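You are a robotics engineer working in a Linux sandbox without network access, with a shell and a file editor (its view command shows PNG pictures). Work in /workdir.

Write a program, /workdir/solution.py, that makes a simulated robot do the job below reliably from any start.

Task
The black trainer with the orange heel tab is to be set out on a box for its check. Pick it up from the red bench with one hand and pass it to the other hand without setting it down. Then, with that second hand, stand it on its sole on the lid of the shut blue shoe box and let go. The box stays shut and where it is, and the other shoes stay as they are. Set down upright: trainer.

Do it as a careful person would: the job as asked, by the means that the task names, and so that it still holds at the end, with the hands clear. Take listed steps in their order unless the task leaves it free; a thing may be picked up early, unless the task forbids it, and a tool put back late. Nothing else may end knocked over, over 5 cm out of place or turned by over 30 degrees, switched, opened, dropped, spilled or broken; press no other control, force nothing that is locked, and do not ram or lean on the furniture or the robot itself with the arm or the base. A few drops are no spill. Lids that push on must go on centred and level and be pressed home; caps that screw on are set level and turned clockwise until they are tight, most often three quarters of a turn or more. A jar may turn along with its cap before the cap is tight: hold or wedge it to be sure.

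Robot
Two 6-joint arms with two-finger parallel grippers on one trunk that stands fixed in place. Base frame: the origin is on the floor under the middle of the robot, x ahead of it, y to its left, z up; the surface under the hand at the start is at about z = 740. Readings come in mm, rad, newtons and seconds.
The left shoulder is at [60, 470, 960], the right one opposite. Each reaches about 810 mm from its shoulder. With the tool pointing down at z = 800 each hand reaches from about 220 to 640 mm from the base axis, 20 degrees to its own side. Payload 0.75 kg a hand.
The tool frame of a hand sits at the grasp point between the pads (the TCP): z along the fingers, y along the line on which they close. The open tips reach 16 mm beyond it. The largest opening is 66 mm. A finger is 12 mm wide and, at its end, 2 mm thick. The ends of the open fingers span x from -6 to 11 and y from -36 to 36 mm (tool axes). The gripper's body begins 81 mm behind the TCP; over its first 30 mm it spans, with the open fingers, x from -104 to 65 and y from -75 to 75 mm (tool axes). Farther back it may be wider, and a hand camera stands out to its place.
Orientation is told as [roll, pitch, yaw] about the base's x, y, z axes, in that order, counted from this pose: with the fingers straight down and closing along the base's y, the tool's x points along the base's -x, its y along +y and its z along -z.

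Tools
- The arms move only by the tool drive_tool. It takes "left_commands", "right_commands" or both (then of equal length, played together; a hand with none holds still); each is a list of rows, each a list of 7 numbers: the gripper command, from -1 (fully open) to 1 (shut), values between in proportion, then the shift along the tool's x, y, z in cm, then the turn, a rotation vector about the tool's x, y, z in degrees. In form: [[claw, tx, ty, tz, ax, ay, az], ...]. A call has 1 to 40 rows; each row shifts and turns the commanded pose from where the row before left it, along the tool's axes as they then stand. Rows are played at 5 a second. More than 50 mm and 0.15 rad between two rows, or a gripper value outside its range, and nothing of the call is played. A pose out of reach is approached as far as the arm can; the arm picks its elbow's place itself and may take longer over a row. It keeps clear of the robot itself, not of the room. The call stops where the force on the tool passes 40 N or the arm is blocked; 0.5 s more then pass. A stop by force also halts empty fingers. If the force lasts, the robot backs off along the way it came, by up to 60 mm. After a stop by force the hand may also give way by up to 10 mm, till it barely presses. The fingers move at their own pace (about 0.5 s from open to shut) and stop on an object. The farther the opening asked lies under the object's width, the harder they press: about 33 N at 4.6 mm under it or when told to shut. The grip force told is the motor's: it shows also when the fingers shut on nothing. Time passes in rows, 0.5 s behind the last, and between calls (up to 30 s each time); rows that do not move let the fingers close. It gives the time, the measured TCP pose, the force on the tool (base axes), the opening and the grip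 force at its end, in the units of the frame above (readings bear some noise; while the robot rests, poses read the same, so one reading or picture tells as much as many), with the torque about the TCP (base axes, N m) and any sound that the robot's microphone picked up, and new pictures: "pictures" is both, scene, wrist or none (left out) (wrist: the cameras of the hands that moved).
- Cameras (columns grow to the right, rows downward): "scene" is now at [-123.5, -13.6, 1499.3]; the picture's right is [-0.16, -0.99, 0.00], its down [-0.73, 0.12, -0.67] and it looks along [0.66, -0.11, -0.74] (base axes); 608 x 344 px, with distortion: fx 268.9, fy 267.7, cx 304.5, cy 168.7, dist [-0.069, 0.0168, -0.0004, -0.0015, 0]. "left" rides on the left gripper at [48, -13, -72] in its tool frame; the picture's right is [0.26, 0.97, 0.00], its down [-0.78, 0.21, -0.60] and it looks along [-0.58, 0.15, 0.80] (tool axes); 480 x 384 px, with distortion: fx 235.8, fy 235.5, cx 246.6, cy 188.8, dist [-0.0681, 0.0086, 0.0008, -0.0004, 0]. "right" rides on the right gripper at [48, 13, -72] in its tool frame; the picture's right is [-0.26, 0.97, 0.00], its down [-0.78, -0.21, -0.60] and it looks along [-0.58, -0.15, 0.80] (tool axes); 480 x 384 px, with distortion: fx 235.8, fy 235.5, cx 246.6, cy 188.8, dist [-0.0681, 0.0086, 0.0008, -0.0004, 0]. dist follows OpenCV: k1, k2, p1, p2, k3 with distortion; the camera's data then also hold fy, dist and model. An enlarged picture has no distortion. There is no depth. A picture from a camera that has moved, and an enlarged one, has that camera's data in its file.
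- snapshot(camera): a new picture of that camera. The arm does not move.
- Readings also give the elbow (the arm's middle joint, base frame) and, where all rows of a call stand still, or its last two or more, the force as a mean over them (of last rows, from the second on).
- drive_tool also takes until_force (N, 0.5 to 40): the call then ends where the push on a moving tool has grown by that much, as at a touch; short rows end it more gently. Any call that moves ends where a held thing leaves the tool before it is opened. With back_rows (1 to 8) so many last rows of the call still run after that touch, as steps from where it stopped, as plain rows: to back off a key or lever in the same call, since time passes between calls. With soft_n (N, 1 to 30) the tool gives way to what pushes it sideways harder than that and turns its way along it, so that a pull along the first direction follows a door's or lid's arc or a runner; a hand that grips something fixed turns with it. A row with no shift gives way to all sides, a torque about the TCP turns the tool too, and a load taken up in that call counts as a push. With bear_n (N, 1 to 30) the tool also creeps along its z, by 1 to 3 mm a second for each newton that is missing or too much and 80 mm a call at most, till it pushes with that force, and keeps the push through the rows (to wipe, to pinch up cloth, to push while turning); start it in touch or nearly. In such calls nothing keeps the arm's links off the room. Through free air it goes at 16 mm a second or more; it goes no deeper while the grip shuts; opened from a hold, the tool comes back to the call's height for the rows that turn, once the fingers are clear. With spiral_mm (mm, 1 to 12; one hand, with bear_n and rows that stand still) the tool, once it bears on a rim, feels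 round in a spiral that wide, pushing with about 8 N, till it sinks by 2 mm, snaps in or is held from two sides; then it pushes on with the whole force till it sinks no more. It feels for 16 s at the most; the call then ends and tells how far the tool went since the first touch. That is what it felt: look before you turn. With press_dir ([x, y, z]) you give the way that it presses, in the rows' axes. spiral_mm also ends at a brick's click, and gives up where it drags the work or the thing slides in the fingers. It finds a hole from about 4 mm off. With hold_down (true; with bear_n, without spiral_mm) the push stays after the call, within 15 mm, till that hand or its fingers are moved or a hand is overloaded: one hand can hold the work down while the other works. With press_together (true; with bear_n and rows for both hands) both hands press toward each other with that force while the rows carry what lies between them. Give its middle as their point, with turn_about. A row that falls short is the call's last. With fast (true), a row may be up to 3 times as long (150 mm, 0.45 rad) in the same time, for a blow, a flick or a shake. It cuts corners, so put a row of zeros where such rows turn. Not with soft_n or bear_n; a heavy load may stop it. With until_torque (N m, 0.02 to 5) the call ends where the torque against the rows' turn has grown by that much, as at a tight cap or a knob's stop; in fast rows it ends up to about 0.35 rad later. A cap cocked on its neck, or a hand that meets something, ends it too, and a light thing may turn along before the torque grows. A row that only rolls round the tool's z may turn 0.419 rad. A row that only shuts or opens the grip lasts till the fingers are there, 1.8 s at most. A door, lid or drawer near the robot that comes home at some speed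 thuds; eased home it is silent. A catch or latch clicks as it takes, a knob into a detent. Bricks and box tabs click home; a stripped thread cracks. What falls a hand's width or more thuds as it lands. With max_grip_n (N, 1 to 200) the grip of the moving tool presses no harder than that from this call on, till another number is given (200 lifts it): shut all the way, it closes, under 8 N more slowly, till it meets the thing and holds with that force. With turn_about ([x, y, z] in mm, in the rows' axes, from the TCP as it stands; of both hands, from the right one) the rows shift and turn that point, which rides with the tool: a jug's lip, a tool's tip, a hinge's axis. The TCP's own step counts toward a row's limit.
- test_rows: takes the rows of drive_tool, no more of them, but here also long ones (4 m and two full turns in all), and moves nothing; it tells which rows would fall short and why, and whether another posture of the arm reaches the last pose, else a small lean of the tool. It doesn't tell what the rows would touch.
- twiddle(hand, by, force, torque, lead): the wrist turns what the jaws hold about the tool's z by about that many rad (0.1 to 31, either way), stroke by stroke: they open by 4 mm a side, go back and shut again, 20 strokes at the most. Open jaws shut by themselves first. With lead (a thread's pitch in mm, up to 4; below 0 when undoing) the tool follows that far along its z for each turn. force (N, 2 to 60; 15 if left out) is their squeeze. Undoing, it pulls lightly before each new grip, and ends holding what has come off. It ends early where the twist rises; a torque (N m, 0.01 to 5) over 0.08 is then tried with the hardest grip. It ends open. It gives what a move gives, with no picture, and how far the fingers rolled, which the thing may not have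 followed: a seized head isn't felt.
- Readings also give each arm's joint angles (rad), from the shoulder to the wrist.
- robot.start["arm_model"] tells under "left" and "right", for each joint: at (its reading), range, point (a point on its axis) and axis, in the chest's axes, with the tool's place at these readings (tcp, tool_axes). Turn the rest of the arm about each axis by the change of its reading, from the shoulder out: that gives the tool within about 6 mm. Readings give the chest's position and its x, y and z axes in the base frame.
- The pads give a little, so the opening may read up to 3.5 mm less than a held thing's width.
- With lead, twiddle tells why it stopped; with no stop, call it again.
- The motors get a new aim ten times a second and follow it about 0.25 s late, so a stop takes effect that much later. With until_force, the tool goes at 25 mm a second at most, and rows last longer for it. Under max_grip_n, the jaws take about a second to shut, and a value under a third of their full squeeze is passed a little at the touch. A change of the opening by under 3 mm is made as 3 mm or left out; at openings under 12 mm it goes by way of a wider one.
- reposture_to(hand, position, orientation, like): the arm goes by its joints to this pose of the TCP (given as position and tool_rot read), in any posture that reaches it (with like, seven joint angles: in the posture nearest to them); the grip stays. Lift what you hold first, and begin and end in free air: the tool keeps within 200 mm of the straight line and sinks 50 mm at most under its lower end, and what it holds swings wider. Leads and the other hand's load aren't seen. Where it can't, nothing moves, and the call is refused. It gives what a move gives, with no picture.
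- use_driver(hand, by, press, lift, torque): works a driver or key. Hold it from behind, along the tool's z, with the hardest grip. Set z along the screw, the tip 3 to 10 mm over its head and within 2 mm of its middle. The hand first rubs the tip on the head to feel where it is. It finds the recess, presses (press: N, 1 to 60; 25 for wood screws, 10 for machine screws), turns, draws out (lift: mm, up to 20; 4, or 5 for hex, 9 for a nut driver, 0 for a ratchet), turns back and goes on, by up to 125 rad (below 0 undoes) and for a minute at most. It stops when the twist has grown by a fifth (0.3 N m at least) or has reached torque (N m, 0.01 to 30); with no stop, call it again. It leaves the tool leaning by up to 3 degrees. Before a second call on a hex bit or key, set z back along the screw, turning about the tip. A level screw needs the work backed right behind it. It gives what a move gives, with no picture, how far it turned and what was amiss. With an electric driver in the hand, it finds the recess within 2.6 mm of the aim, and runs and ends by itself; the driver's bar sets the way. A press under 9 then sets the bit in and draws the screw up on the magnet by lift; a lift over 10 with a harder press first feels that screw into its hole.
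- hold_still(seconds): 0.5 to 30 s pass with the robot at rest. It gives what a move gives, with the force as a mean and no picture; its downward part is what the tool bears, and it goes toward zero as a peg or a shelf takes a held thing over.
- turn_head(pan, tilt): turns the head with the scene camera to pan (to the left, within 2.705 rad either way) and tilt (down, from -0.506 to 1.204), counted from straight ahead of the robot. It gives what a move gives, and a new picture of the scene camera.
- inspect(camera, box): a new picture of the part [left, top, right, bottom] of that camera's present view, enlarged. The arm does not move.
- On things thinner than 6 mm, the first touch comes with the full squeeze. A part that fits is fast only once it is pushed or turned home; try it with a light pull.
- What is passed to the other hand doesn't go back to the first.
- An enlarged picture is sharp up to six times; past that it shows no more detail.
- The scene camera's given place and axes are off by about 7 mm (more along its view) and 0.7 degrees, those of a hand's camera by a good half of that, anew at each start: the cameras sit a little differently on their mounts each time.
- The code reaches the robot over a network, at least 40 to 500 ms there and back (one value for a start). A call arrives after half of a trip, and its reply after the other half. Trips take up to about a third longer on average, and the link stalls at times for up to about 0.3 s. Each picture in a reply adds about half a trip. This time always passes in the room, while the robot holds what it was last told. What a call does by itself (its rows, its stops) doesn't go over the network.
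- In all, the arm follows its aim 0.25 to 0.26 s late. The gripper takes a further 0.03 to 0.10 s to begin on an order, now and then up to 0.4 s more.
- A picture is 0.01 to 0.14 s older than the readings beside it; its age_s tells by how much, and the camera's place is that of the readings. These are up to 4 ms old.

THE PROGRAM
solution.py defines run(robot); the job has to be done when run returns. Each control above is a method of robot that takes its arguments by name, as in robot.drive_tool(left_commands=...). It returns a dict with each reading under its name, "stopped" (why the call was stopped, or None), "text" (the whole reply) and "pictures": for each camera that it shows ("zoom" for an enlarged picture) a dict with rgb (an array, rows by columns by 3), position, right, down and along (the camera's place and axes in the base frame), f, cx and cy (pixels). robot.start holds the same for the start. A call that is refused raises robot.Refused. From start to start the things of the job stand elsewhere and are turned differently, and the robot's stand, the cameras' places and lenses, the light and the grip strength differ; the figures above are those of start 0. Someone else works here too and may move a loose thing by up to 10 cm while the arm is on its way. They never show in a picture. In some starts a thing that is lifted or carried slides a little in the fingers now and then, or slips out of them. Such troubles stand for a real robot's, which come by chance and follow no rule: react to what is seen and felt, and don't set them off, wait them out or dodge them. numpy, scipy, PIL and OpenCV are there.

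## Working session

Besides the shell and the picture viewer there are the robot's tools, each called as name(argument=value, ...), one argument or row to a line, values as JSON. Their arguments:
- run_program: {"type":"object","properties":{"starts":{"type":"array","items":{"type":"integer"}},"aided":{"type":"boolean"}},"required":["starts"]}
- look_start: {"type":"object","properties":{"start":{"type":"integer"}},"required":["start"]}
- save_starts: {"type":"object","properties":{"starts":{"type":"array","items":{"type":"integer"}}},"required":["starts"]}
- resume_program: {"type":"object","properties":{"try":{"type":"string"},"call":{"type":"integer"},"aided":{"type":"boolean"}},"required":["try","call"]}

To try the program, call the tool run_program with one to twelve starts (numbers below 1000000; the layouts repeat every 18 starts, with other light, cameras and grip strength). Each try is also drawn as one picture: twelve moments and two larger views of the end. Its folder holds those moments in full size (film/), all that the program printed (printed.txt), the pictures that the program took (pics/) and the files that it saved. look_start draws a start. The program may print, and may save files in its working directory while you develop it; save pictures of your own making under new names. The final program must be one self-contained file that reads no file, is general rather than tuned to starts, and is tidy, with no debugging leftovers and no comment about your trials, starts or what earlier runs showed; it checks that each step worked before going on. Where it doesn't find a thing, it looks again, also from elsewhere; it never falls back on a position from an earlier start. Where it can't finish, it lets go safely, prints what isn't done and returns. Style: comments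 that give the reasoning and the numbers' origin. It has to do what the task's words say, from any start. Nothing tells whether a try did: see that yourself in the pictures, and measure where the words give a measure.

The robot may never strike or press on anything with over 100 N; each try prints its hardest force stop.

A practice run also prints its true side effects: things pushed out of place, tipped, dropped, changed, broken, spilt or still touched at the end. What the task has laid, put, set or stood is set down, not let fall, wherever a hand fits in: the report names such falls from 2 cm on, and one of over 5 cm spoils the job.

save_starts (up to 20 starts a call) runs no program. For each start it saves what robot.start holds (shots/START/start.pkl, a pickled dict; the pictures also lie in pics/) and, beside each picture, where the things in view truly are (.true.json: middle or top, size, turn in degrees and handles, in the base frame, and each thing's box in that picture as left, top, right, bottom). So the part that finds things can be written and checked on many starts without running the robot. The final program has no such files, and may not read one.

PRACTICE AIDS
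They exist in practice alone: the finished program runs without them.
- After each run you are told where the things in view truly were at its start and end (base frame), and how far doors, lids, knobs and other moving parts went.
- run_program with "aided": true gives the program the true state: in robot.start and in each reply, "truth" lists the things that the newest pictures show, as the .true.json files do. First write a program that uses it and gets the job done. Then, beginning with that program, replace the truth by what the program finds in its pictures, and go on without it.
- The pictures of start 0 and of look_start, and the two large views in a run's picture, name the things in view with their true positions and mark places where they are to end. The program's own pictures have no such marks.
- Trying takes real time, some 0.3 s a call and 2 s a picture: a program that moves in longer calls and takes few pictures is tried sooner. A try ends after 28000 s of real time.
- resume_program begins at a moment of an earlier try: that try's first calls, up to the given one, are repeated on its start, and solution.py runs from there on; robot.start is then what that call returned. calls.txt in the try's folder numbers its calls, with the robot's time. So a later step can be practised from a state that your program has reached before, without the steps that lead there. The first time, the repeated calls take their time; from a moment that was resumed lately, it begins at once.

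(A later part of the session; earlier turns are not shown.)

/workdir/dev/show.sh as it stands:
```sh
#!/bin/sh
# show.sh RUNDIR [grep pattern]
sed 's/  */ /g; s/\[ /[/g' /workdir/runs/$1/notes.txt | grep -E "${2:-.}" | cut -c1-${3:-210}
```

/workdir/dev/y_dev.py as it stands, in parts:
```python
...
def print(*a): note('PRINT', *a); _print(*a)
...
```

View /workdir/runs/013_start0/film.png

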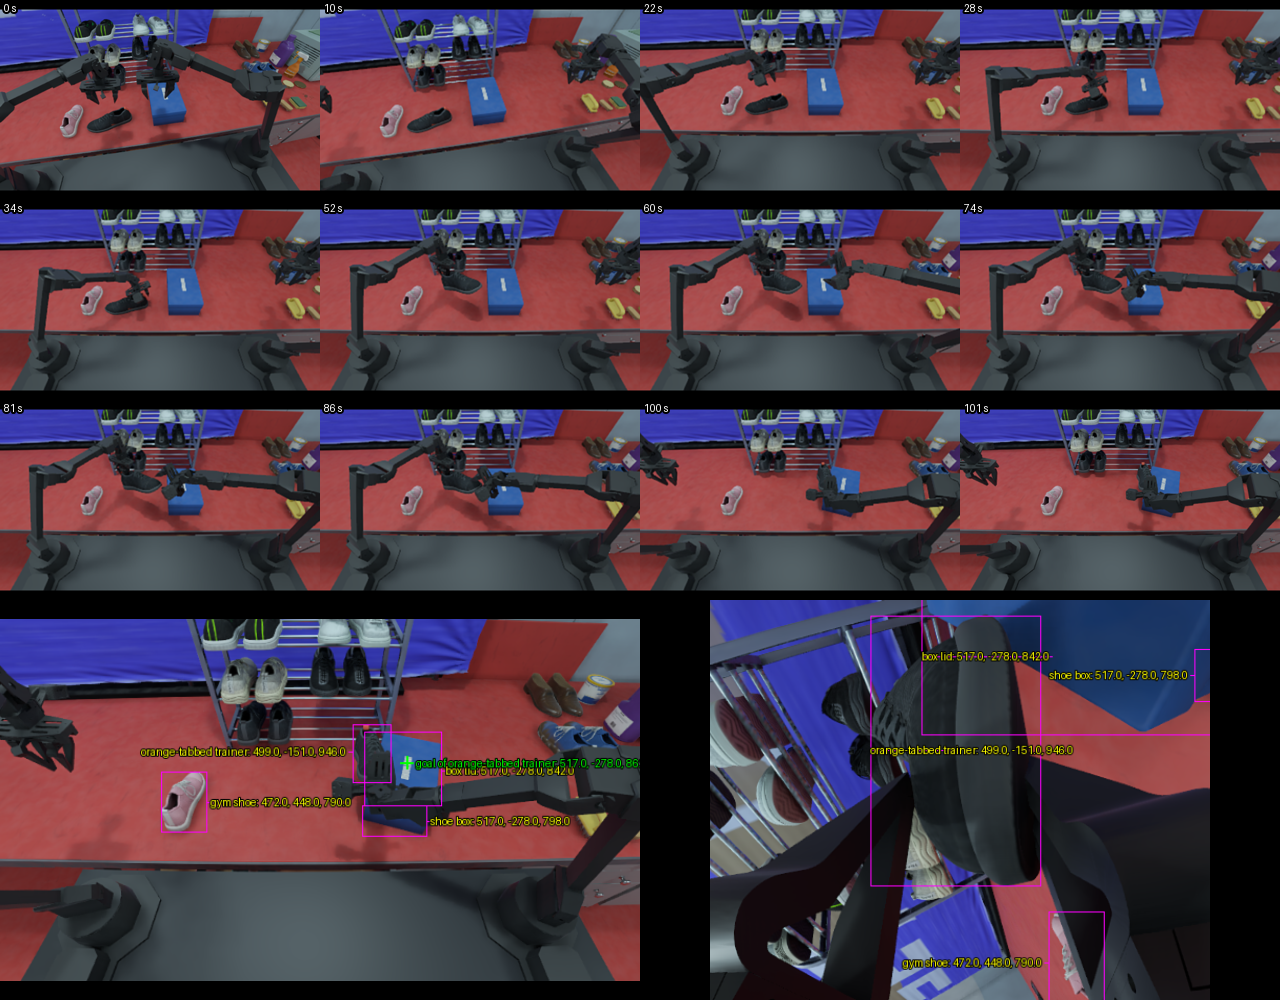

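```bash
cd /workdir/dev; cat > /tmp/t10.py <<'E'
import re,glob,sys,numpy as np
np.set_printoptions(suppress=True,precision=1,linewidth=200)
for h in 'lr':
  for f in sorted(glob.glob(f'../runs/{sys.argv[1]}_*/notes.txt')):
    D=[[np.array(x.split(),float) for x in re.findall(r'\[([-\d. e]+)\]',l)[1:]] for l in open(f) if f'follow {h}' in l]
    if len(D)<5: continue
    D=np.array(D)
    print(h,f.split('/')[2][-7:],len(D),'err',np.round(np.median(np.linalg.norm(D[3:,0,:3],axis=1)),1),np.round(np.max(np.linalg.norm(D[3:,0,:3],axis=1)),1),'back',np.median(D[4:,2],0),'fwd',np.median(D[4:,3],0))
E
python /tmp/t10.py 013; for s in 1 4 11 13; do ./show.sh 013_start$s 'miss|toe|in hand \[' | tr '\n' ' ' | sed 's/miss//g; s/, /,/g' | cut -c1-900; echo; done
```

```text
l _start0 10 err 2.9 16.3 back [-0.1 -1.4 -0.3  0.2 -0.3 -0.2] fwd [-0.5  0.5  0.1  0.2  0.   0. ]
l _start1 10 err 2.1 25.0 back [-0.1 -1.5 -0.3 -0.3 -0.4 -0.1] fwd [-0.1  0.3  0.2  0.2  0.   0.2]
l start11 10 err 4.3 19.6 back [ 0.1 -1.9  0.2 -0.6 -0.1 -0.1] fwd [ 0.1 -0.2  0.4 -0.7 -0.1  0.2]
l start13 15 err 3.4 13.6 back [ 0.6 -1.1 -0.3 -0.1 -0.3 -0.7] fwd [-1.3  0.7  0.4  0.7  0.1  0.2]
l _start3 8 err 2.2 10.5 back [-0.4 -1.1 -0.5  0.7 -0.3 -1.5] fwd [-1.6  0.6  0.1  0.9  0.3  0. ]
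l _start4 10 err 5.5 12.8 back [-0.1 -1.3 -0.3  0.1  0.  -0.1] fwd [ 0.1  0.6  0.5  0.3  0.  -0.3]
r _start0 10 err 3.2 6.4 back [ 0.  -1.4 -0.6 -0.7 -0.1  0.3] fwd [ 0.1  0.8 -0.1 -0.3  0.1  0.5]
r _start1 12 err 2.4 8.7 back [ 0.6 -0.6 -0.5 -0.3 -0.3  0.4] fwd [-0.2  0.7  0.  -0.6  0.2  0.2]
r start11 12 err 4.2 17.3 back [ 0.2 -0.3 -0.6  0.  -0.1  0.1] fwd [-0.2  0.6  0.6 -0.1  0.3  0.2]
r start13 8 err 1.5 7.7 back [ 0.4 -0.8 -0.3  0.2 -0.5  0.3] fwd [-0.2  0.6  0.2 -0.2  0.3 -0.2]
r _start4 12 err 2.5 9.4 back [ 0.9 -0.6 -0.2 -0.2 -0.7  0.5] fwd [-0.4  1.   0.  -0.1  0.2 -0.1]
[18]  (0,0,-90) [-0.8 -2.2 -0.9 -0.1 0.1 0.1] [21]  (0,0,-50) [-0.6 -0.1 -0.8 0.7 0.2 0.1] [22]  (0,0,-24) [0.2 -0.8 0.4 0.8 -0.1 -0.1] [24]  (0,0,0) [0.3 -0.5 0.1 0.6 0.3 -0.1] [28] in hand [7.3 4.9 6.3 -2.1 -2.4 2.3] 14.1 [35] in hand [-15.1 -2. -7.3 0.8 4. -1.1] 14.1 [44]  (40,0,-70) [-1.8 -0.5 -0.9 0.1 0.2 0.1] [46]  (15,0,-30) [-4.3 1.3 2.4 -0.3 1.1 -0.4] [48]  (0,0,0) [-1.8 1.3 -1.8 -0.9 0.7 -0.2] [51] toe 42.3 [60] in hand [-5.1 -13.9 -4. 4.9 4.4 -0.7] 39.8 [65] in hand [1. -0. -5.3 4.6 3.8 -5.3] 39.8 [68] in hand [2.6 5. 0.2 5.3 4.6 -5.6] 39.8 

[25]  (0,0,-90) [0.2 3.4 2.2 -0.1 0.1 1.9] [28]  (0,0,-50) [0.8 -0.7 -6.4 -1.2 0.6 0.2] [30]  (0,0,-24) [1.7 0.9 -0. -0.7 0.3 0.3] [33]  (0,0,0) [3. 0.1 -3.6 -0.1 1.2 0.4] [38] in hand [-3.7 1.1 15.7 -3.2 -1.8 0.5] 14.2 [57] in hand [-11.1 6.9 -18.6 4.6 -0.4 -2.9] 14.2 [67]  (40,0,-70) [0. 3.6 -0.8 0.3 -0.3 0.1] [70]  (15,0,-30) [-3.2 1.4 3.4 -0.4 0.7 -0.2] [73]  (0,0,0) [-0.9 -1.4 -1.1 -0.4 0.6 -0.8] [76] toe 41.8 [87] in hand [-0.4 -10.6 -1.9 4.7 -3.2 -1.2] 39.7 [93] in hand [-13.4 0.3 -3.1 9.2 -0.3 -4.4] 39.7 [98] in hand [-15.2 -4.4 -5. 8. -0.6 -4.6] 39.7 

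[20]  (0,0,-90) [2.1 -2.3 -0.8 -0.6 1. 0.5] [22]  (0,0,-50) [-0.1 -1.7 5.9 -0. -0.4 0.1] [24]  (0,0,-24) [1. -1. 2. 0.1 0.3 0.3] [26]  (0,0,0) [1.8 -1.5 -0.7 0.1 0.5 0.2] [35] in hand [16.7 0.3 0.4 1.2 -1.9 0.8] 16.1 [54] in hand [-12.7 -0.4 -4.3 1.3 -2.9 -2. ] 15.6 [63]  (40,0,-70) [-2.6 -3.4 -0.1 0.4 0.5 -0.3] [66]  (15,0,-30) [-3.3 -1.4 1.7 -0.4 1.1 -0.1] [68]  (0,0,0) [0.7 -0.3 0.8 0.5 -0.1 -0.5] [70] toe 41.5 [81] in hand [3.3 -13.4 -3.7 4.3 0.2 4.7] 40.0 [90] in hand [2.7 -8.7 1.8 3.4 2.7 3. ] 39.3 [94] in hand [14.6 1.1 12.6 6.6 2.5 1.2] 39.3 

[22]  (0,0,-90) [-1.5 0.3 -4.8 -0.4 0.9 0.2] [46]  (0,0,-90) [-2.6 0.6 -1.7 0.1 0.6 0. ] [48]  (0,0,-50) [-2. 0.7 -2.3 -0. 0.4 -0.2] [50]  (0,0,-24) [-1.3 0.7 3.3 0.7 0.6 -0.1] [52]  (0,0,0) [-4.6 1.1 2.6 0.4 -0.1 0.1] [56] in hand [9. -9.5 -7.3 0.1 -0.2 -1.3] 14.3 [66] in hand [0.5 5.4 -3.8 -1.9 0.8 0.3] 14.3 [75]  (40,0,-70) [1.3 -0.6 -0.3 0.2 -0.1 0.2] [78]  (15,0,-30) [-1.5 1.1 2.2 0.1 0.9 0.1] [81]  (0,0,0) [1.4 -2.7 -2.9 -1.3 0.2 0.5] [83] toe 42.2 [91] in hand [0.5 1.1 0.7 5.3 2. 1.4] 40.3 [98] in hand [1.9 2.3 3.2 9.7 -0.2 2.8] 40.3 [101] in hand [2.6 1.6 8.8 7.8 -0.4 2.3] 40.3 
```

```bash
cd /workdir/dev && wc -l *.py && cat a_geo.py b_shapes.py c_vis.py
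```

```text
   71 a_geo.py
   65 b_shapes.py
  172 c_vis.py
   45 d_find.py
   25 e1.py
   61 e2.py
   14 e3.py
   37 e4.py
   54 e5.py
   51 e6.py
   12 e7.py
  155 e_hand.py
  256 f_job.py
   41 fitfinger.py
   72 fitshape.py
  118 lib0.py
   15 mont.py
    2 shape0.py
   14 t_ik.py
   22 trk0.py
   48 vis0.py
   30 x_log.py
   35 y_dev.py
 1415 total
import itertools

import cv2
import numpy as np
from scipy.spatial.transform import Rotation

# ---------------------------------------------------------------- geometry
# Poses are 4 x 4 matrices; lengths are in mm and angles in degrees.

DOWN = np.diag([-1.0, 1.0, -1.0, 1.0])   # the tool with its fingers straight down


def shift(x=0.0, y=0.0, z=0.0):
    pose = np.eye(4)
    pose[:3, 3] = x, y, z
    return pose


def turn(x=0.0, y=0.0, z=0.0):
    """The turn with this rotation vector."""
    pose = np.eye(4)
    pose[:3, :3] = Rotation.from_rotvec([x, y, z], degrees=True).as_matrix()
    return pose


def inv(pose):
    return np.linalg.inv(pose)


def apply(pose, points):
    return np.asarray(points, float) @ pose[:3, :3].T + pose[:3, 3]


def step_to(a, b):
    """Shift and turn from pose a to pose b, in the axes of a: six numbers."""
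    d = inv(a) @ b
    return np.r_[d[:3, 3], Rotation.from_matrix(d[:3, :3]).as_rotvec(degrees=True)]


def stepped(pose, step):
    return pose @ shift(*step[:3]) @ turn(*step[3:])


def apart(a, b):
    """Distance and angle between two poses."""
    step = step_to(a, b)
    return np.linalg.norm(step[:3]), np.linalg.norm(step[3:])


def through(poses, mm, degrees):
    """The straight ways from pose to pose in steps of at most this size, without the first."""
    path = []
    for a, b in zip(poses, poses[1:]):
        distance, angle = apart(a, b)
        n = int(max(distance / mm, angle / degrees)) + 1
        path += [stepped(a, step_to(a, b) * k / n) for k in range(1, n + 1)]
    return path


def heading(pose):
    return np.degrees(np.arctan2(pose[1, 0], pose[0, 0]))


def tilt(pose):
    return np.degrees(np.arccos(np.clip(pose[2, 2], -1, 1)))


def block(xs, ys, zs):
    return np.array(list(itertools.product(xs, ys, zs)), float)



# ---------------------------------------------------------------- shapes
# A shape is a list of convex pieces, each given by its corners. The sizes of trainer, box and
# fingers are measured from their outlines in pictures.

BENCH = 740.0   # the given height of the work surface

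# The trainer's frame: origin on the ground under its middle, x toward the toe, z up. Each
# cross-section gives x, underside, top, the y of its middle and half its width at five levels.
LEVELS = (0, 0.17, 0.55, 0.85, 1)
SECTIONS = [
    (-139, 10, 16, 1, 8, 10, 8, 7, 6),
    (-136, 6, 28, 1, 19, 22, 17, 11, 6),
    (-131, 1, 51, 1, 28, 30, 23, 15, 7),
    (-124, 1, 74, 1, 35, 37, 28, 19, 9),
    (-117, 0, 86, 1, 38, 40, 32, 23, 14),
    (-100, 0, 90, 2, 40, 42, 36, 29, 22),
    (-76, 0, 77, 3, 40, 42, 36, 31, 25),
    (-50, 0, 80, 3, 39, 41, 36, 31, 23),
    (-47, 0, 100, 4, 39, 40, 32, 20, 7),
    (-10, 0, 95, 3, 42, 43, 33, 20, 8),
    (15, 0, 82, 2, 45, 46, 36, 22, 9),
    (45, 0, 62, 1, 48, 49, 40, 25, 11),
    (70, 1, 56, -1, 47, 48, 39, 25, 11),
    (95, 3, 51, -3, 42, 43, 35, 23, 11),
    (112, 7, 47, -5, 34, 35, 29, 18, 8),
    (125, 11, 39, -5, 24, 26, 21, 13, 5),
    (134, 16, 29, -5, 13, 15, 12, 8, 4),
    (139, 19, 20, -5, 1, 3, 3, 3, 3),
]
RINGS = [np.array([(x, middle + side * half, low + (high - low) * level)
                   for half, level in zip(halves, LEVELS) for side in (-1, 1)], float)
         for x, low, high, middle, *halves in SECTIONS]
TRAINER = [np.vstack(pair) for pair in zip(RINGS, RINGS[1:])]
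HEEL_TAB = [block((-134, -108), (-11, 14), (70, 108))]

LID = 120.0     # the top of the lid over the bench
BOX = [block((-159.5, 159.5), (-99.5, 99.5), (84, LID)),
       block((-155.5, 155.5), (-95.5, 95.5), (0, 84))]

TIPS = shift(3.5, 0, 16)    # the middle between the fingertips in the tool's frame


def fingers(opening):
    """The two wedges that are the front 60 mm of the fingers."""
    wedge = np.vstack([block((-1.4, 8.4), (-0.3, 1.6), (16,)),
                       block((-22.5, 21), (5.3, 27.2), (-45,))]) + (0, opening / 2, 0)
    return [wedge, wedge * (1, -1, 1)]


def gripper(opening):
    """Fingers, their roots, the rail, the camera, the housing opposite it, and the wrist."""
    root = block((-27, 27), (3, 30), (-35, -75)) + (0, opening / 2, 0)
    return fingers(opening) + [
        root, root * (1, -1, 1),
        block((-25, 25), (-75, 75), (-75, -100)),
        block((25, 65), (-25, 25), (-72, -110)),
        block((-25, -120), (-25, 25), (-88, -135)),
        block((-30, 30), (-30, 30), (-100, -230))]


def grown(shape, margin):
    cube = block(*[(-margin, margin)] * 3)
    return [(piece[:, None] + cube).reshape(-1, 3) for piece in shape]

# ---------------------------------------------------------------- seeing

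CERTAIN = 0.75


class View:
    """A picture without distortion, its camera, and what its colours can be."""

    def __init__(self, picture, camera=None):
        self.focal = np.array([picture["f"], picture.get("fy", picture["f"])])
        self.middle = np.array([picture["cx"], picture["cy"]])
        self.camera = camera_of(picture) if camera is None else camera
        self.rgb = picture["rgb"]
        if picture.get("dist") is not None:
            matrix = np.vstack([np.c_[np.diag(self.focal), self.middle], [0, 0, 1]])
            self.rgb = cv2.undistort(self.rgb, matrix, np.asarray(picture["dist"], float))
        r, g, b = cv2.split(cv2.GaussianBlur(self.rgb.astype(np.float32), (0, 0), 0.8))
        self.value = np.maximum(np.maximum(r, g), b)
        self.shown = np.ones(r.shape, np.uint8)
        # Ratios hold up in shadow: about 0.45 on bench and box, under 0.15 on black cloth.
        # The 15 keeps the grain of dark pixels from counting as colour.
        redness = (r - g) / (r + g + 15)
        blueness = (b - r) / (b + r + 15)
        self.red = redness > 0.25
        self.blue = blueness > 0.22
        self.blueness = blueness
        # The tab has more green over its blue than the bench has: 0.075 more by this measure.
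        warmth = cv2.GaussianBlur((g - b) / (r + 15), (0, 0), 1.2)
        bench = np.median(warmth[self.red]) if self.red.any() else 0.0
        self.orange = self.red & (warmth > bench + 0.045)
        self.dark = (redness < 0.2) & (blueness < 0.22) & (self.value < 100)

    def project(self, points):
        local = (points - self.camera[:3, 3]) @ self.camera[:3, :3]
        return local[..., :2] / np.maximum(local[..., 2:], 3.0) * self.focal + self.middle

    def mask(self, shape, pose):
        """The pixels that a shape covers."""
        mask = np.zeros(self.value.shape, np.uint8)
        for piece in shape:
            points = apply(pose, piece)
            if ((points - self.camera[:3, 3]) @ self.camera[:3, 2]).max() > 3:
                corners = np.round(self.project(points) * 16).astype(np.int32)
                cv2.fillConvexPoly(mask, cv2.convexHull(corners), 1, shift=4)
        return mask

    def hide(self, shape, pose):
        """Leaves out of all fits what lies behind this shape."""
        self.shown[self.mask(shape, pose) > 0] = 0

    def outline(self, shape, pose):
        """Points every 4 px on a shape's outline: in the shape's frame, as pixels, and normals."""
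        ends = []
        for piece in shape:
            pixels = self.project(apply(pose, piece)).astype(np.float32)
            hull = cv2.convexHull(pixels, returnPoints=False)[:, 0]
            ends.append(np.stack([piece[hull], piece[np.roll(hull, -1)]]))
        a, b = np.concatenate(ends, axis=1)
        along = self.project(apply(pose, b)) - self.project(apply(pose, a))
        length = np.linalg.norm(along, axis=1)
        count = np.minimum(np.round(length / 4), 60).astype(int)
        side = np.repeat(np.arange(len(a)), count)
        part = (np.arange(len(side)) - (np.cumsum(count) - count)[side] + 0.5) / count[side]
        points = a[side] + (b - a)[side] * part[:, None]
        normals = along[side, ::-1] * [1, -1] / length[side, None]
        pixels = self.project(apply(pose, points))
        free = 1 - self.mask(shape, pose)
        outer = sample(free, pixels[:, None] + normals[:, None] * [[2], [5]]).min(axis=1) > 0.7
        return points[outer], pixels[outer], normals[outer]


def camera_of(picture):
    pose = shift(*picture["position"])
    axes = np.array([picture["right"], picture["down"], picture["along"]]).T
    pose[:3, :3] = Rotation.from_matrix(axes).as_matrix()
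    return pose


def sample(image, pixels):
    """The image at a two-dimensional array of pixels; zero outside it."""
    if pixels.size == 0:
        return np.zeros(pixels.shape[:-1], np.float32)
    return cv2.remap(np.asarray(image, np.float32), pixels.astype(np.float32), None,
                     cv2.INTER_LINEAR)


class Matcher:
    """Lays the outline of a known shape onto the edge of its colour in one view."""

    def __init__(self, view, shape, colour, contrast, trim=()):
        """colour marks what may be the shape, contrast rises from the shape outward, and trim
        is the parts of the shape that have another colour."""
        self.view, self.shape, self.contrast, self.trim = view, shape, contrast, trim
        self.colour = colour.astype(np.float32)

    def edges(self, pose, reach):
        """For each outline point in sight, the way along its normal to an edge, or nan."""
        points, pixels, normals = self.view.outline(self.shape, pose)
        ways = np.arange(-reach - 4, reach + 5.0)
        lines = pixels[:, None] + ways[:, None] * normals[:, None]
        shown = sample(self.view.shown > self.view.mask(self.trim, pose), lines) > 0.9
        keep = shown[:, reach + 1] & shown[:, reach + 7]
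        points, normals, lines, shown = points[keep], normals[keep], lines[keep], shown[keep]
        colour = sample(self.colour, lines) > 0.5
        inside, outside = shown & colour, shown & ~colour
        rise = np.gradient(sample(self.contrast, lines), axis=1)
        i = np.arange(4, len(ways) - 4)
        edge = inside[:, i - 4] & inside[:, i - 3] & outside[:, i + 3] & outside[:, i + 4]
        merit = edge * rise[:, i] * (1 - 0.6 * (ways[i] / reach) ** 2)
        near = i[merit.argmax(axis=1)][:, None] + np.arange(-2, 3)
        weight = np.maximum(np.take_along_axis(rise, near, axis=1), 1e-4) ** 2
        way = (weight * ways[near]).sum(axis=1) / weight.sum(axis=1)
        way[merit.max(axis=1) <= 0] = np.nan
        return points, normals, way, outside[:, reach]

    def fit(self, guess, spread, reach=30, start=None, pivot=(0, 0, 0)):
        """The pose that fits best, and its Match.

        spread tells how far off the guess may be, along and about the shape's axes at the
        pivot: what the outline leaves open stays as guessed.
        """
        pose = guess if start is None else start
        at = shift(*pivot)
        firmness = 1 / np.asarray(spread, float) ** 2
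        for reach in np.geomspace(reach, 5, 8).round().astype(int):
            points, normals, way, _ = self.edges(pose, reach)
            found = np.isfinite(way)
            points, normals, way = points[found], normals[found], way[found]
            here = self.view.project(apply(pose, points))
            moved = self.view.project(apply(pose, points + 0.1 * np.eye(3)[:, None]))
            per_mm = ((moved - here) * normals).sum(axis=2).T / 0.1
            slope = np.c_[per_mm, np.radians(np.cross(points - pivot, per_mm))]
            to_guess = step_to(pose @ at, guess @ at)
            step = np.zeros(6)
            for scale in (reach / 2, reach / 4, reach / 4):   # stray edges lose their weight
                weight = 1 / (1 + ((way - slope @ step) / scale) ** 2) ** 2 / (reach / 2) ** 2
                step = np.linalg.solve(slope.T @ (slope * weight[:, None]) + np.diag(firmness),
                                       slope.T @ (weight * way) + firmness * to_guess)
            pose = stepped(pose @ at, step) @ inv(at)
        return Match(self, pose)

    def search(self, guess, spread, pivot=(0, 0, 0), tries=25):
        """The best of several fits that begin at poses scattered round the guess."""
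        scatter = np.random.default_rng(0)
        at = shift(*pivot)
        best = self.fit(guess, spread, pivot=pivot)
        for _ in range(tries):
            if best.score > CERTAIN:
                break
            start = stepped(guess @ at, scatter.normal(0, spread)) @ inv(at)
            best = max(best, self.fit(guess, spread, start=start, pivot=pivot), key=Match.worth)
        return best


class Match:
    """How well a pose agrees with the picture."""

    def __init__(self, matcher, pose):
        self.pose = pose
        points, _, way, astray = matcher.edges(pose, 8)
        # The shapes are true to about 2 mm, and edges are found to about a pixel.
        distance = np.linalg.norm(apply(pose, points) - matcher.view.camera[:3, 3], axis=1)
        on_edge = np.abs(way) < np.maximum(1.5, 2 * matcher.view.focal[0] / distance)
        self.count = int(on_edge.sum())
        # An outline that lies over the background speaks against the pose; one that runs
        # through other dark things says nothing.
        self.score = (self.count - 2 * (astray & ~on_edge).sum()) / max(len(way), 30)


    def worth(self):
        return self.score
```

```bash
cd /workdir/dev && cat d_find.py e_hand.py
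```

```text
def trainer_in(view):
    return Matcher(view, TRAINER, view.dark, view.value, trim=HEEL_TAB)


def box_in(view):
    return Matcher(view, BOX, view.blue, -view.blueness)


def shows_tab(view, pose):
    """Whether there is orange at the heel: a third of the tab's top, which is 19 by 12 mm."""
    mm_per_pixel = np.linalg.norm(pose[:3, 3] - view.camera[:3, 3]) / view.focal[0]
    return (view.orange * view.mask(HEEL_TAB, pose)).sum() * mm_per_pixel ** 2 > 75


def patches(view, colour, length, width, level, count):
    """Where the colour fills a patch of this size at this height, with plain surface round it.

    Gives the best few as poses on the floor; each may be wrong by half a turn.
    """
    cell = 8
    grid = np.stack(np.meshgrid(np.arange(100, 900, cell), np.arange(-800, 800, cell), level,
                                indexing="ij"), axis=-1)[:, :, 0]     # all that the arms reach
    pixels = view.project(grid)
    inside = sample(colour * view.shown, pixels)
    around = sample((view.red | view.blue) * ~colour * view.shown, pixels)
    x, y = np.mgrid[-28:29, -28:29] * cell
    headings = np.arange(0, 180, 10)
    merits = []
    for angle in np.radians(headings):
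        along = np.abs(x * np.cos(angle) + y * np.sin(angle))
        across = np.abs(y * np.cos(angle) - x * np.sin(angle))
        patch, wider = ((along / (length / 2 + rim)) ** 3 + (across / (width / 2 + rim)) ** 3 < 1
                        for rim in (0, 30))
        ring = wider & ~patch
        merits.append(cv2.filter2D(inside, -1, patch / patch.sum())
                      * cv2.filter2D(around, -1, ring / ring.sum()))
    merit, best_heading = np.max(merits, axis=0), headings[np.argmax(merits, axis=0)]
    for _ in range(count):
        peak = np.unravel_index(merit.argmax(), merit.shape)
        if merit[peak] < 0.15:
            return
        yield shift(*grid[peak][:2]) @ turn(z=best_heading[peak])
        merit[np.linalg.norm(grid - grid[peak], axis=2) < width] = 0


# ---------------------------------------------------------------- moving

class Trouble(Exception):
    """A step did not work."""


class Hand:
    """One arm with its gripper and camera."""

    WIDEST = 66.0

    def __init__(self, robot, readings, side):
        """readings is shared by both hands and always holds the newest reply."""
        self.robot, self.readings, self.side = robot, readings, side
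        self.aim = self.pose            # the commanded pose, from which rows are counted
        self.opening = self.WIDEST      # the commanded opening
        self.leads = np.zeros((2, 6))   # for each joint, turning backward and forward
        self.told_mount = inv(self.pose) @ camera_of(robot.start["pictures"][side])
        self.mount = self.told_mount

        model = robot.start["arm_model"][side]
        _, shoulder, _, elbow, _, wrist, _ = np.array(model["point"])
        self.shoulder = shoulder + robot.start["chest position"]
        self.links = np.linalg.norm(np.diff([shoulder, elbow, wrist, model["tcp"]], axis=0), axis=1)
        self.ranges = np.degrees(np.delete(model["range"], 2, axis=0))   # the third never moves
        # The upper arm is cranked: the line to the elbow leans more than the shoulder reads.
        upper = elbow - shoulder
        self.crank = np.arctan2(np.cross([0, 0, 1], upper) @ model["axis"][1], upper[2])
        self.crank -= model["at"][1]

    @property
    def pose(self):
        pose = shift(*self.readings[self.side + "_position"])
        angles = self.readings[self.side + "_tool_rot"]
        pose[:3, :3] = Rotation.from_euler("xyz", angles).as_matrix()
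        return pose @ DOWN

    @property
    def width(self):
        return self.readings[self.side + "_width"]

    def joints(self, pose):
        """The joint angles for a pose, elbow up; the elbow is straight where it is too far."""
        upper, fore, tool = self.links
        wrist = pose[:3, 3] - tool * pose[:3, 2] - self.shoulder
        span = min(np.linalg.norm(wrist), upper + fore - 0.01)
        swing = np.arctan2(wrist[1], wrist[0])
        lean = np.arctan2(np.hypot(*wrist[:2]), wrist[2])
        up = np.arccos((upper ** 2 + span ** 2 - fore ** 2) / (2 * upper * span))
        down = np.arccos((fore ** 2 + span ** 2 - upper ** 2) / (2 * fore * span))
        rest = Rotation.from_euler("ZY", [swing, lean + down]).as_matrix().T @ pose[:3, :3]
        return np.degrees([swing, lean - up - self.crank, up + down + self.crank,
                           np.arctan2(rest[1, 2], rest[0, 2]), np.arccos(rest[2, 2].clip(-1, 1)),
                           np.arctan2(rest[2, 1], -rest[2, 0])])

    def pose_at(self, joints):
        swing, lift, bend, roll, pitch, twist = joints
        upper, fore, tool = self.links
        crank = np.degrees(self.crank)
        return (shift(*self.shoulder) @ turn(z=swing) @ turn(y=lift + crank) @ shift(z=upper)
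                @ turn(y=bend - crank) @ shift(z=fore)
                @ turn(z=roll) @ turn(y=pitch) @ turn(z=twist) @ shift(z=tool))

    def leeway(self, poses):
        """The least angle that any joint has to spare on the way through these poses.

        A straight elbow and a straight wrist count as limits, since the arm cannot follow
        a line through them.
        """
        joints = np.array([self.joints(pose) for pose in poses[:1] + through(poses, 25, 6)])
        joints = np.unwrap(joints, period=360, axis=0)
        return min((joints - self.ranges[:, 0]).min(), (self.ranges[:, 1] - joints).min(),
                   joints[:, 2].min() - 25, joints[:, 4].min() - 8)

    def drive(self, path, opening=None):
        """Plays one row for each pose."""
        if opening is not None:
            self.opening = opening
        claw = 1 - 2 * self.opening / self.WIDEST
        for first in range(0, len(path), 40):
            part = path[first:first + 40]
            steps = [step_to(a, b) for a, b in zip([self.aim] + part, part)]
            rows = [np.r_[claw, step[:3] / 10, step[3:]].tolist() for step in steps]
            reply = self.robot.drive_tool(**{self.side + "_commands": rows})
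            self.readings.update(reply)
            if reply["stopped"] or "commanded pose is now" in reply["text"]:
                self.aim = self.pose
                raise Trouble(reply["stopped"] or f"the {self.side} arm fell short")
            self.aim = part[-1]

    def follow(self, path):
        """Leads the tool through closely spaced poses.

        Friction makes each joint trail its aim, so the aim leads by as much as that joint
        trailed when it last turned the same way. The lead is taken back at the end, or the
        joint would creep on.
        """
        wanted = np.array([self.joints(pose) for pose in [self.pose] + path])
        forward = np.clip(np.diff(wanted, axis=0) / 0.15 + 0.5, 0, 1)
        aims = wanted[1:] + (1 - forward) * self.leads[0] + forward * self.leads[1]
        aims = [*aims, aims[-1], aims[-1], wanted[-1] + self.leads.mean(axis=0)]
        self.drive(through([self.aim, *map(self.pose_at, aims)], 49, 8.5))   # a row's limits
        short = wanted[-1] - self.joints(self.pose)
        self.leads += 0.6 * np.array([1 - forward[-1], forward[-1]]) * short
        self.leads = self.leads.clip(-2.5, 2.5)
        note("     follow", self.side[0], len(path), step_to(path[-1], self.pose), "short", short, *self.leads)

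    def move(self, *poses, mm=15, degrees=5):
        """Moves in straight lines, by so much a row."""
        if self.leeway([self.pose, *poses]) < 0:
            raise Trouble(f"the way is out of the {self.side} arm's reach")
        self.follow(through([self.pose, *poses], mm, degrees))

    def swing(self, goal):
        """Goes through free air with all joints turning evenly, so that none meets a limit."""
        path = [self.pose]
        for pose in map(self.pose_at, np.linspace(self.joints(self.pose), self.joints(goal), 200)):
            distance, angle = apart(path[-1], pose)
            if distance > 32 or angle > 6:
                path.append(pose)
        self.follow(path[1:-1] + [goal])

    def leaning(self, pose):
        """The pose, leaned toward the shoulder about the fingers as little as it takes."""
        pivot = pose @ shift(z=-8)
        axis = np.cross((0, 0, -1), apply(inv(pivot), self.shoulder))
        for lean in range(36):
            pose = pivot @ turn(*axis / np.linalg.norm(axis) * lean) @ shift(z=8)
            if self.joints(pose)[2] > 38:
                break
        return pose

    def grip(self, opening):
        self.drive([self.aim] * 3, opening)

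    def look(self):
        """The view of the hand's camera past the fingers."""
        picture = self.robot.snapshot(camera=self.side)["pictures"][self.side]
        tool = camera_of(picture) @ inv(self.told_mount)
        view = View(picture, tool @ self.mount)
        view.hide(grown(gripper(self.width)[:4], 1.5), tool)
        return view

    def calibrate(self):
        """Finds where the camera sits on the hand from the outline of the open fingers."""
        picture = self.robot.snapshot(camera=self.side)["pictures"][self.side]
        view = View(picture, self.told_mount)
        # The fingers mirror the red of the bench, but stay darker than any shadow on it.
        matcher = Matcher(view, fingers(self.width), view.dark | (view.value < 50), view.value)
        match = matcher.search(np.eye(4), (4, 4, 4, 0.4, 0.4, 0.4), self.told_mount[:3, 3])
        if match.score > 0.35:
            self.mount = inv(match.pose) @ self.told_mount
        return match.score > 0.35
```

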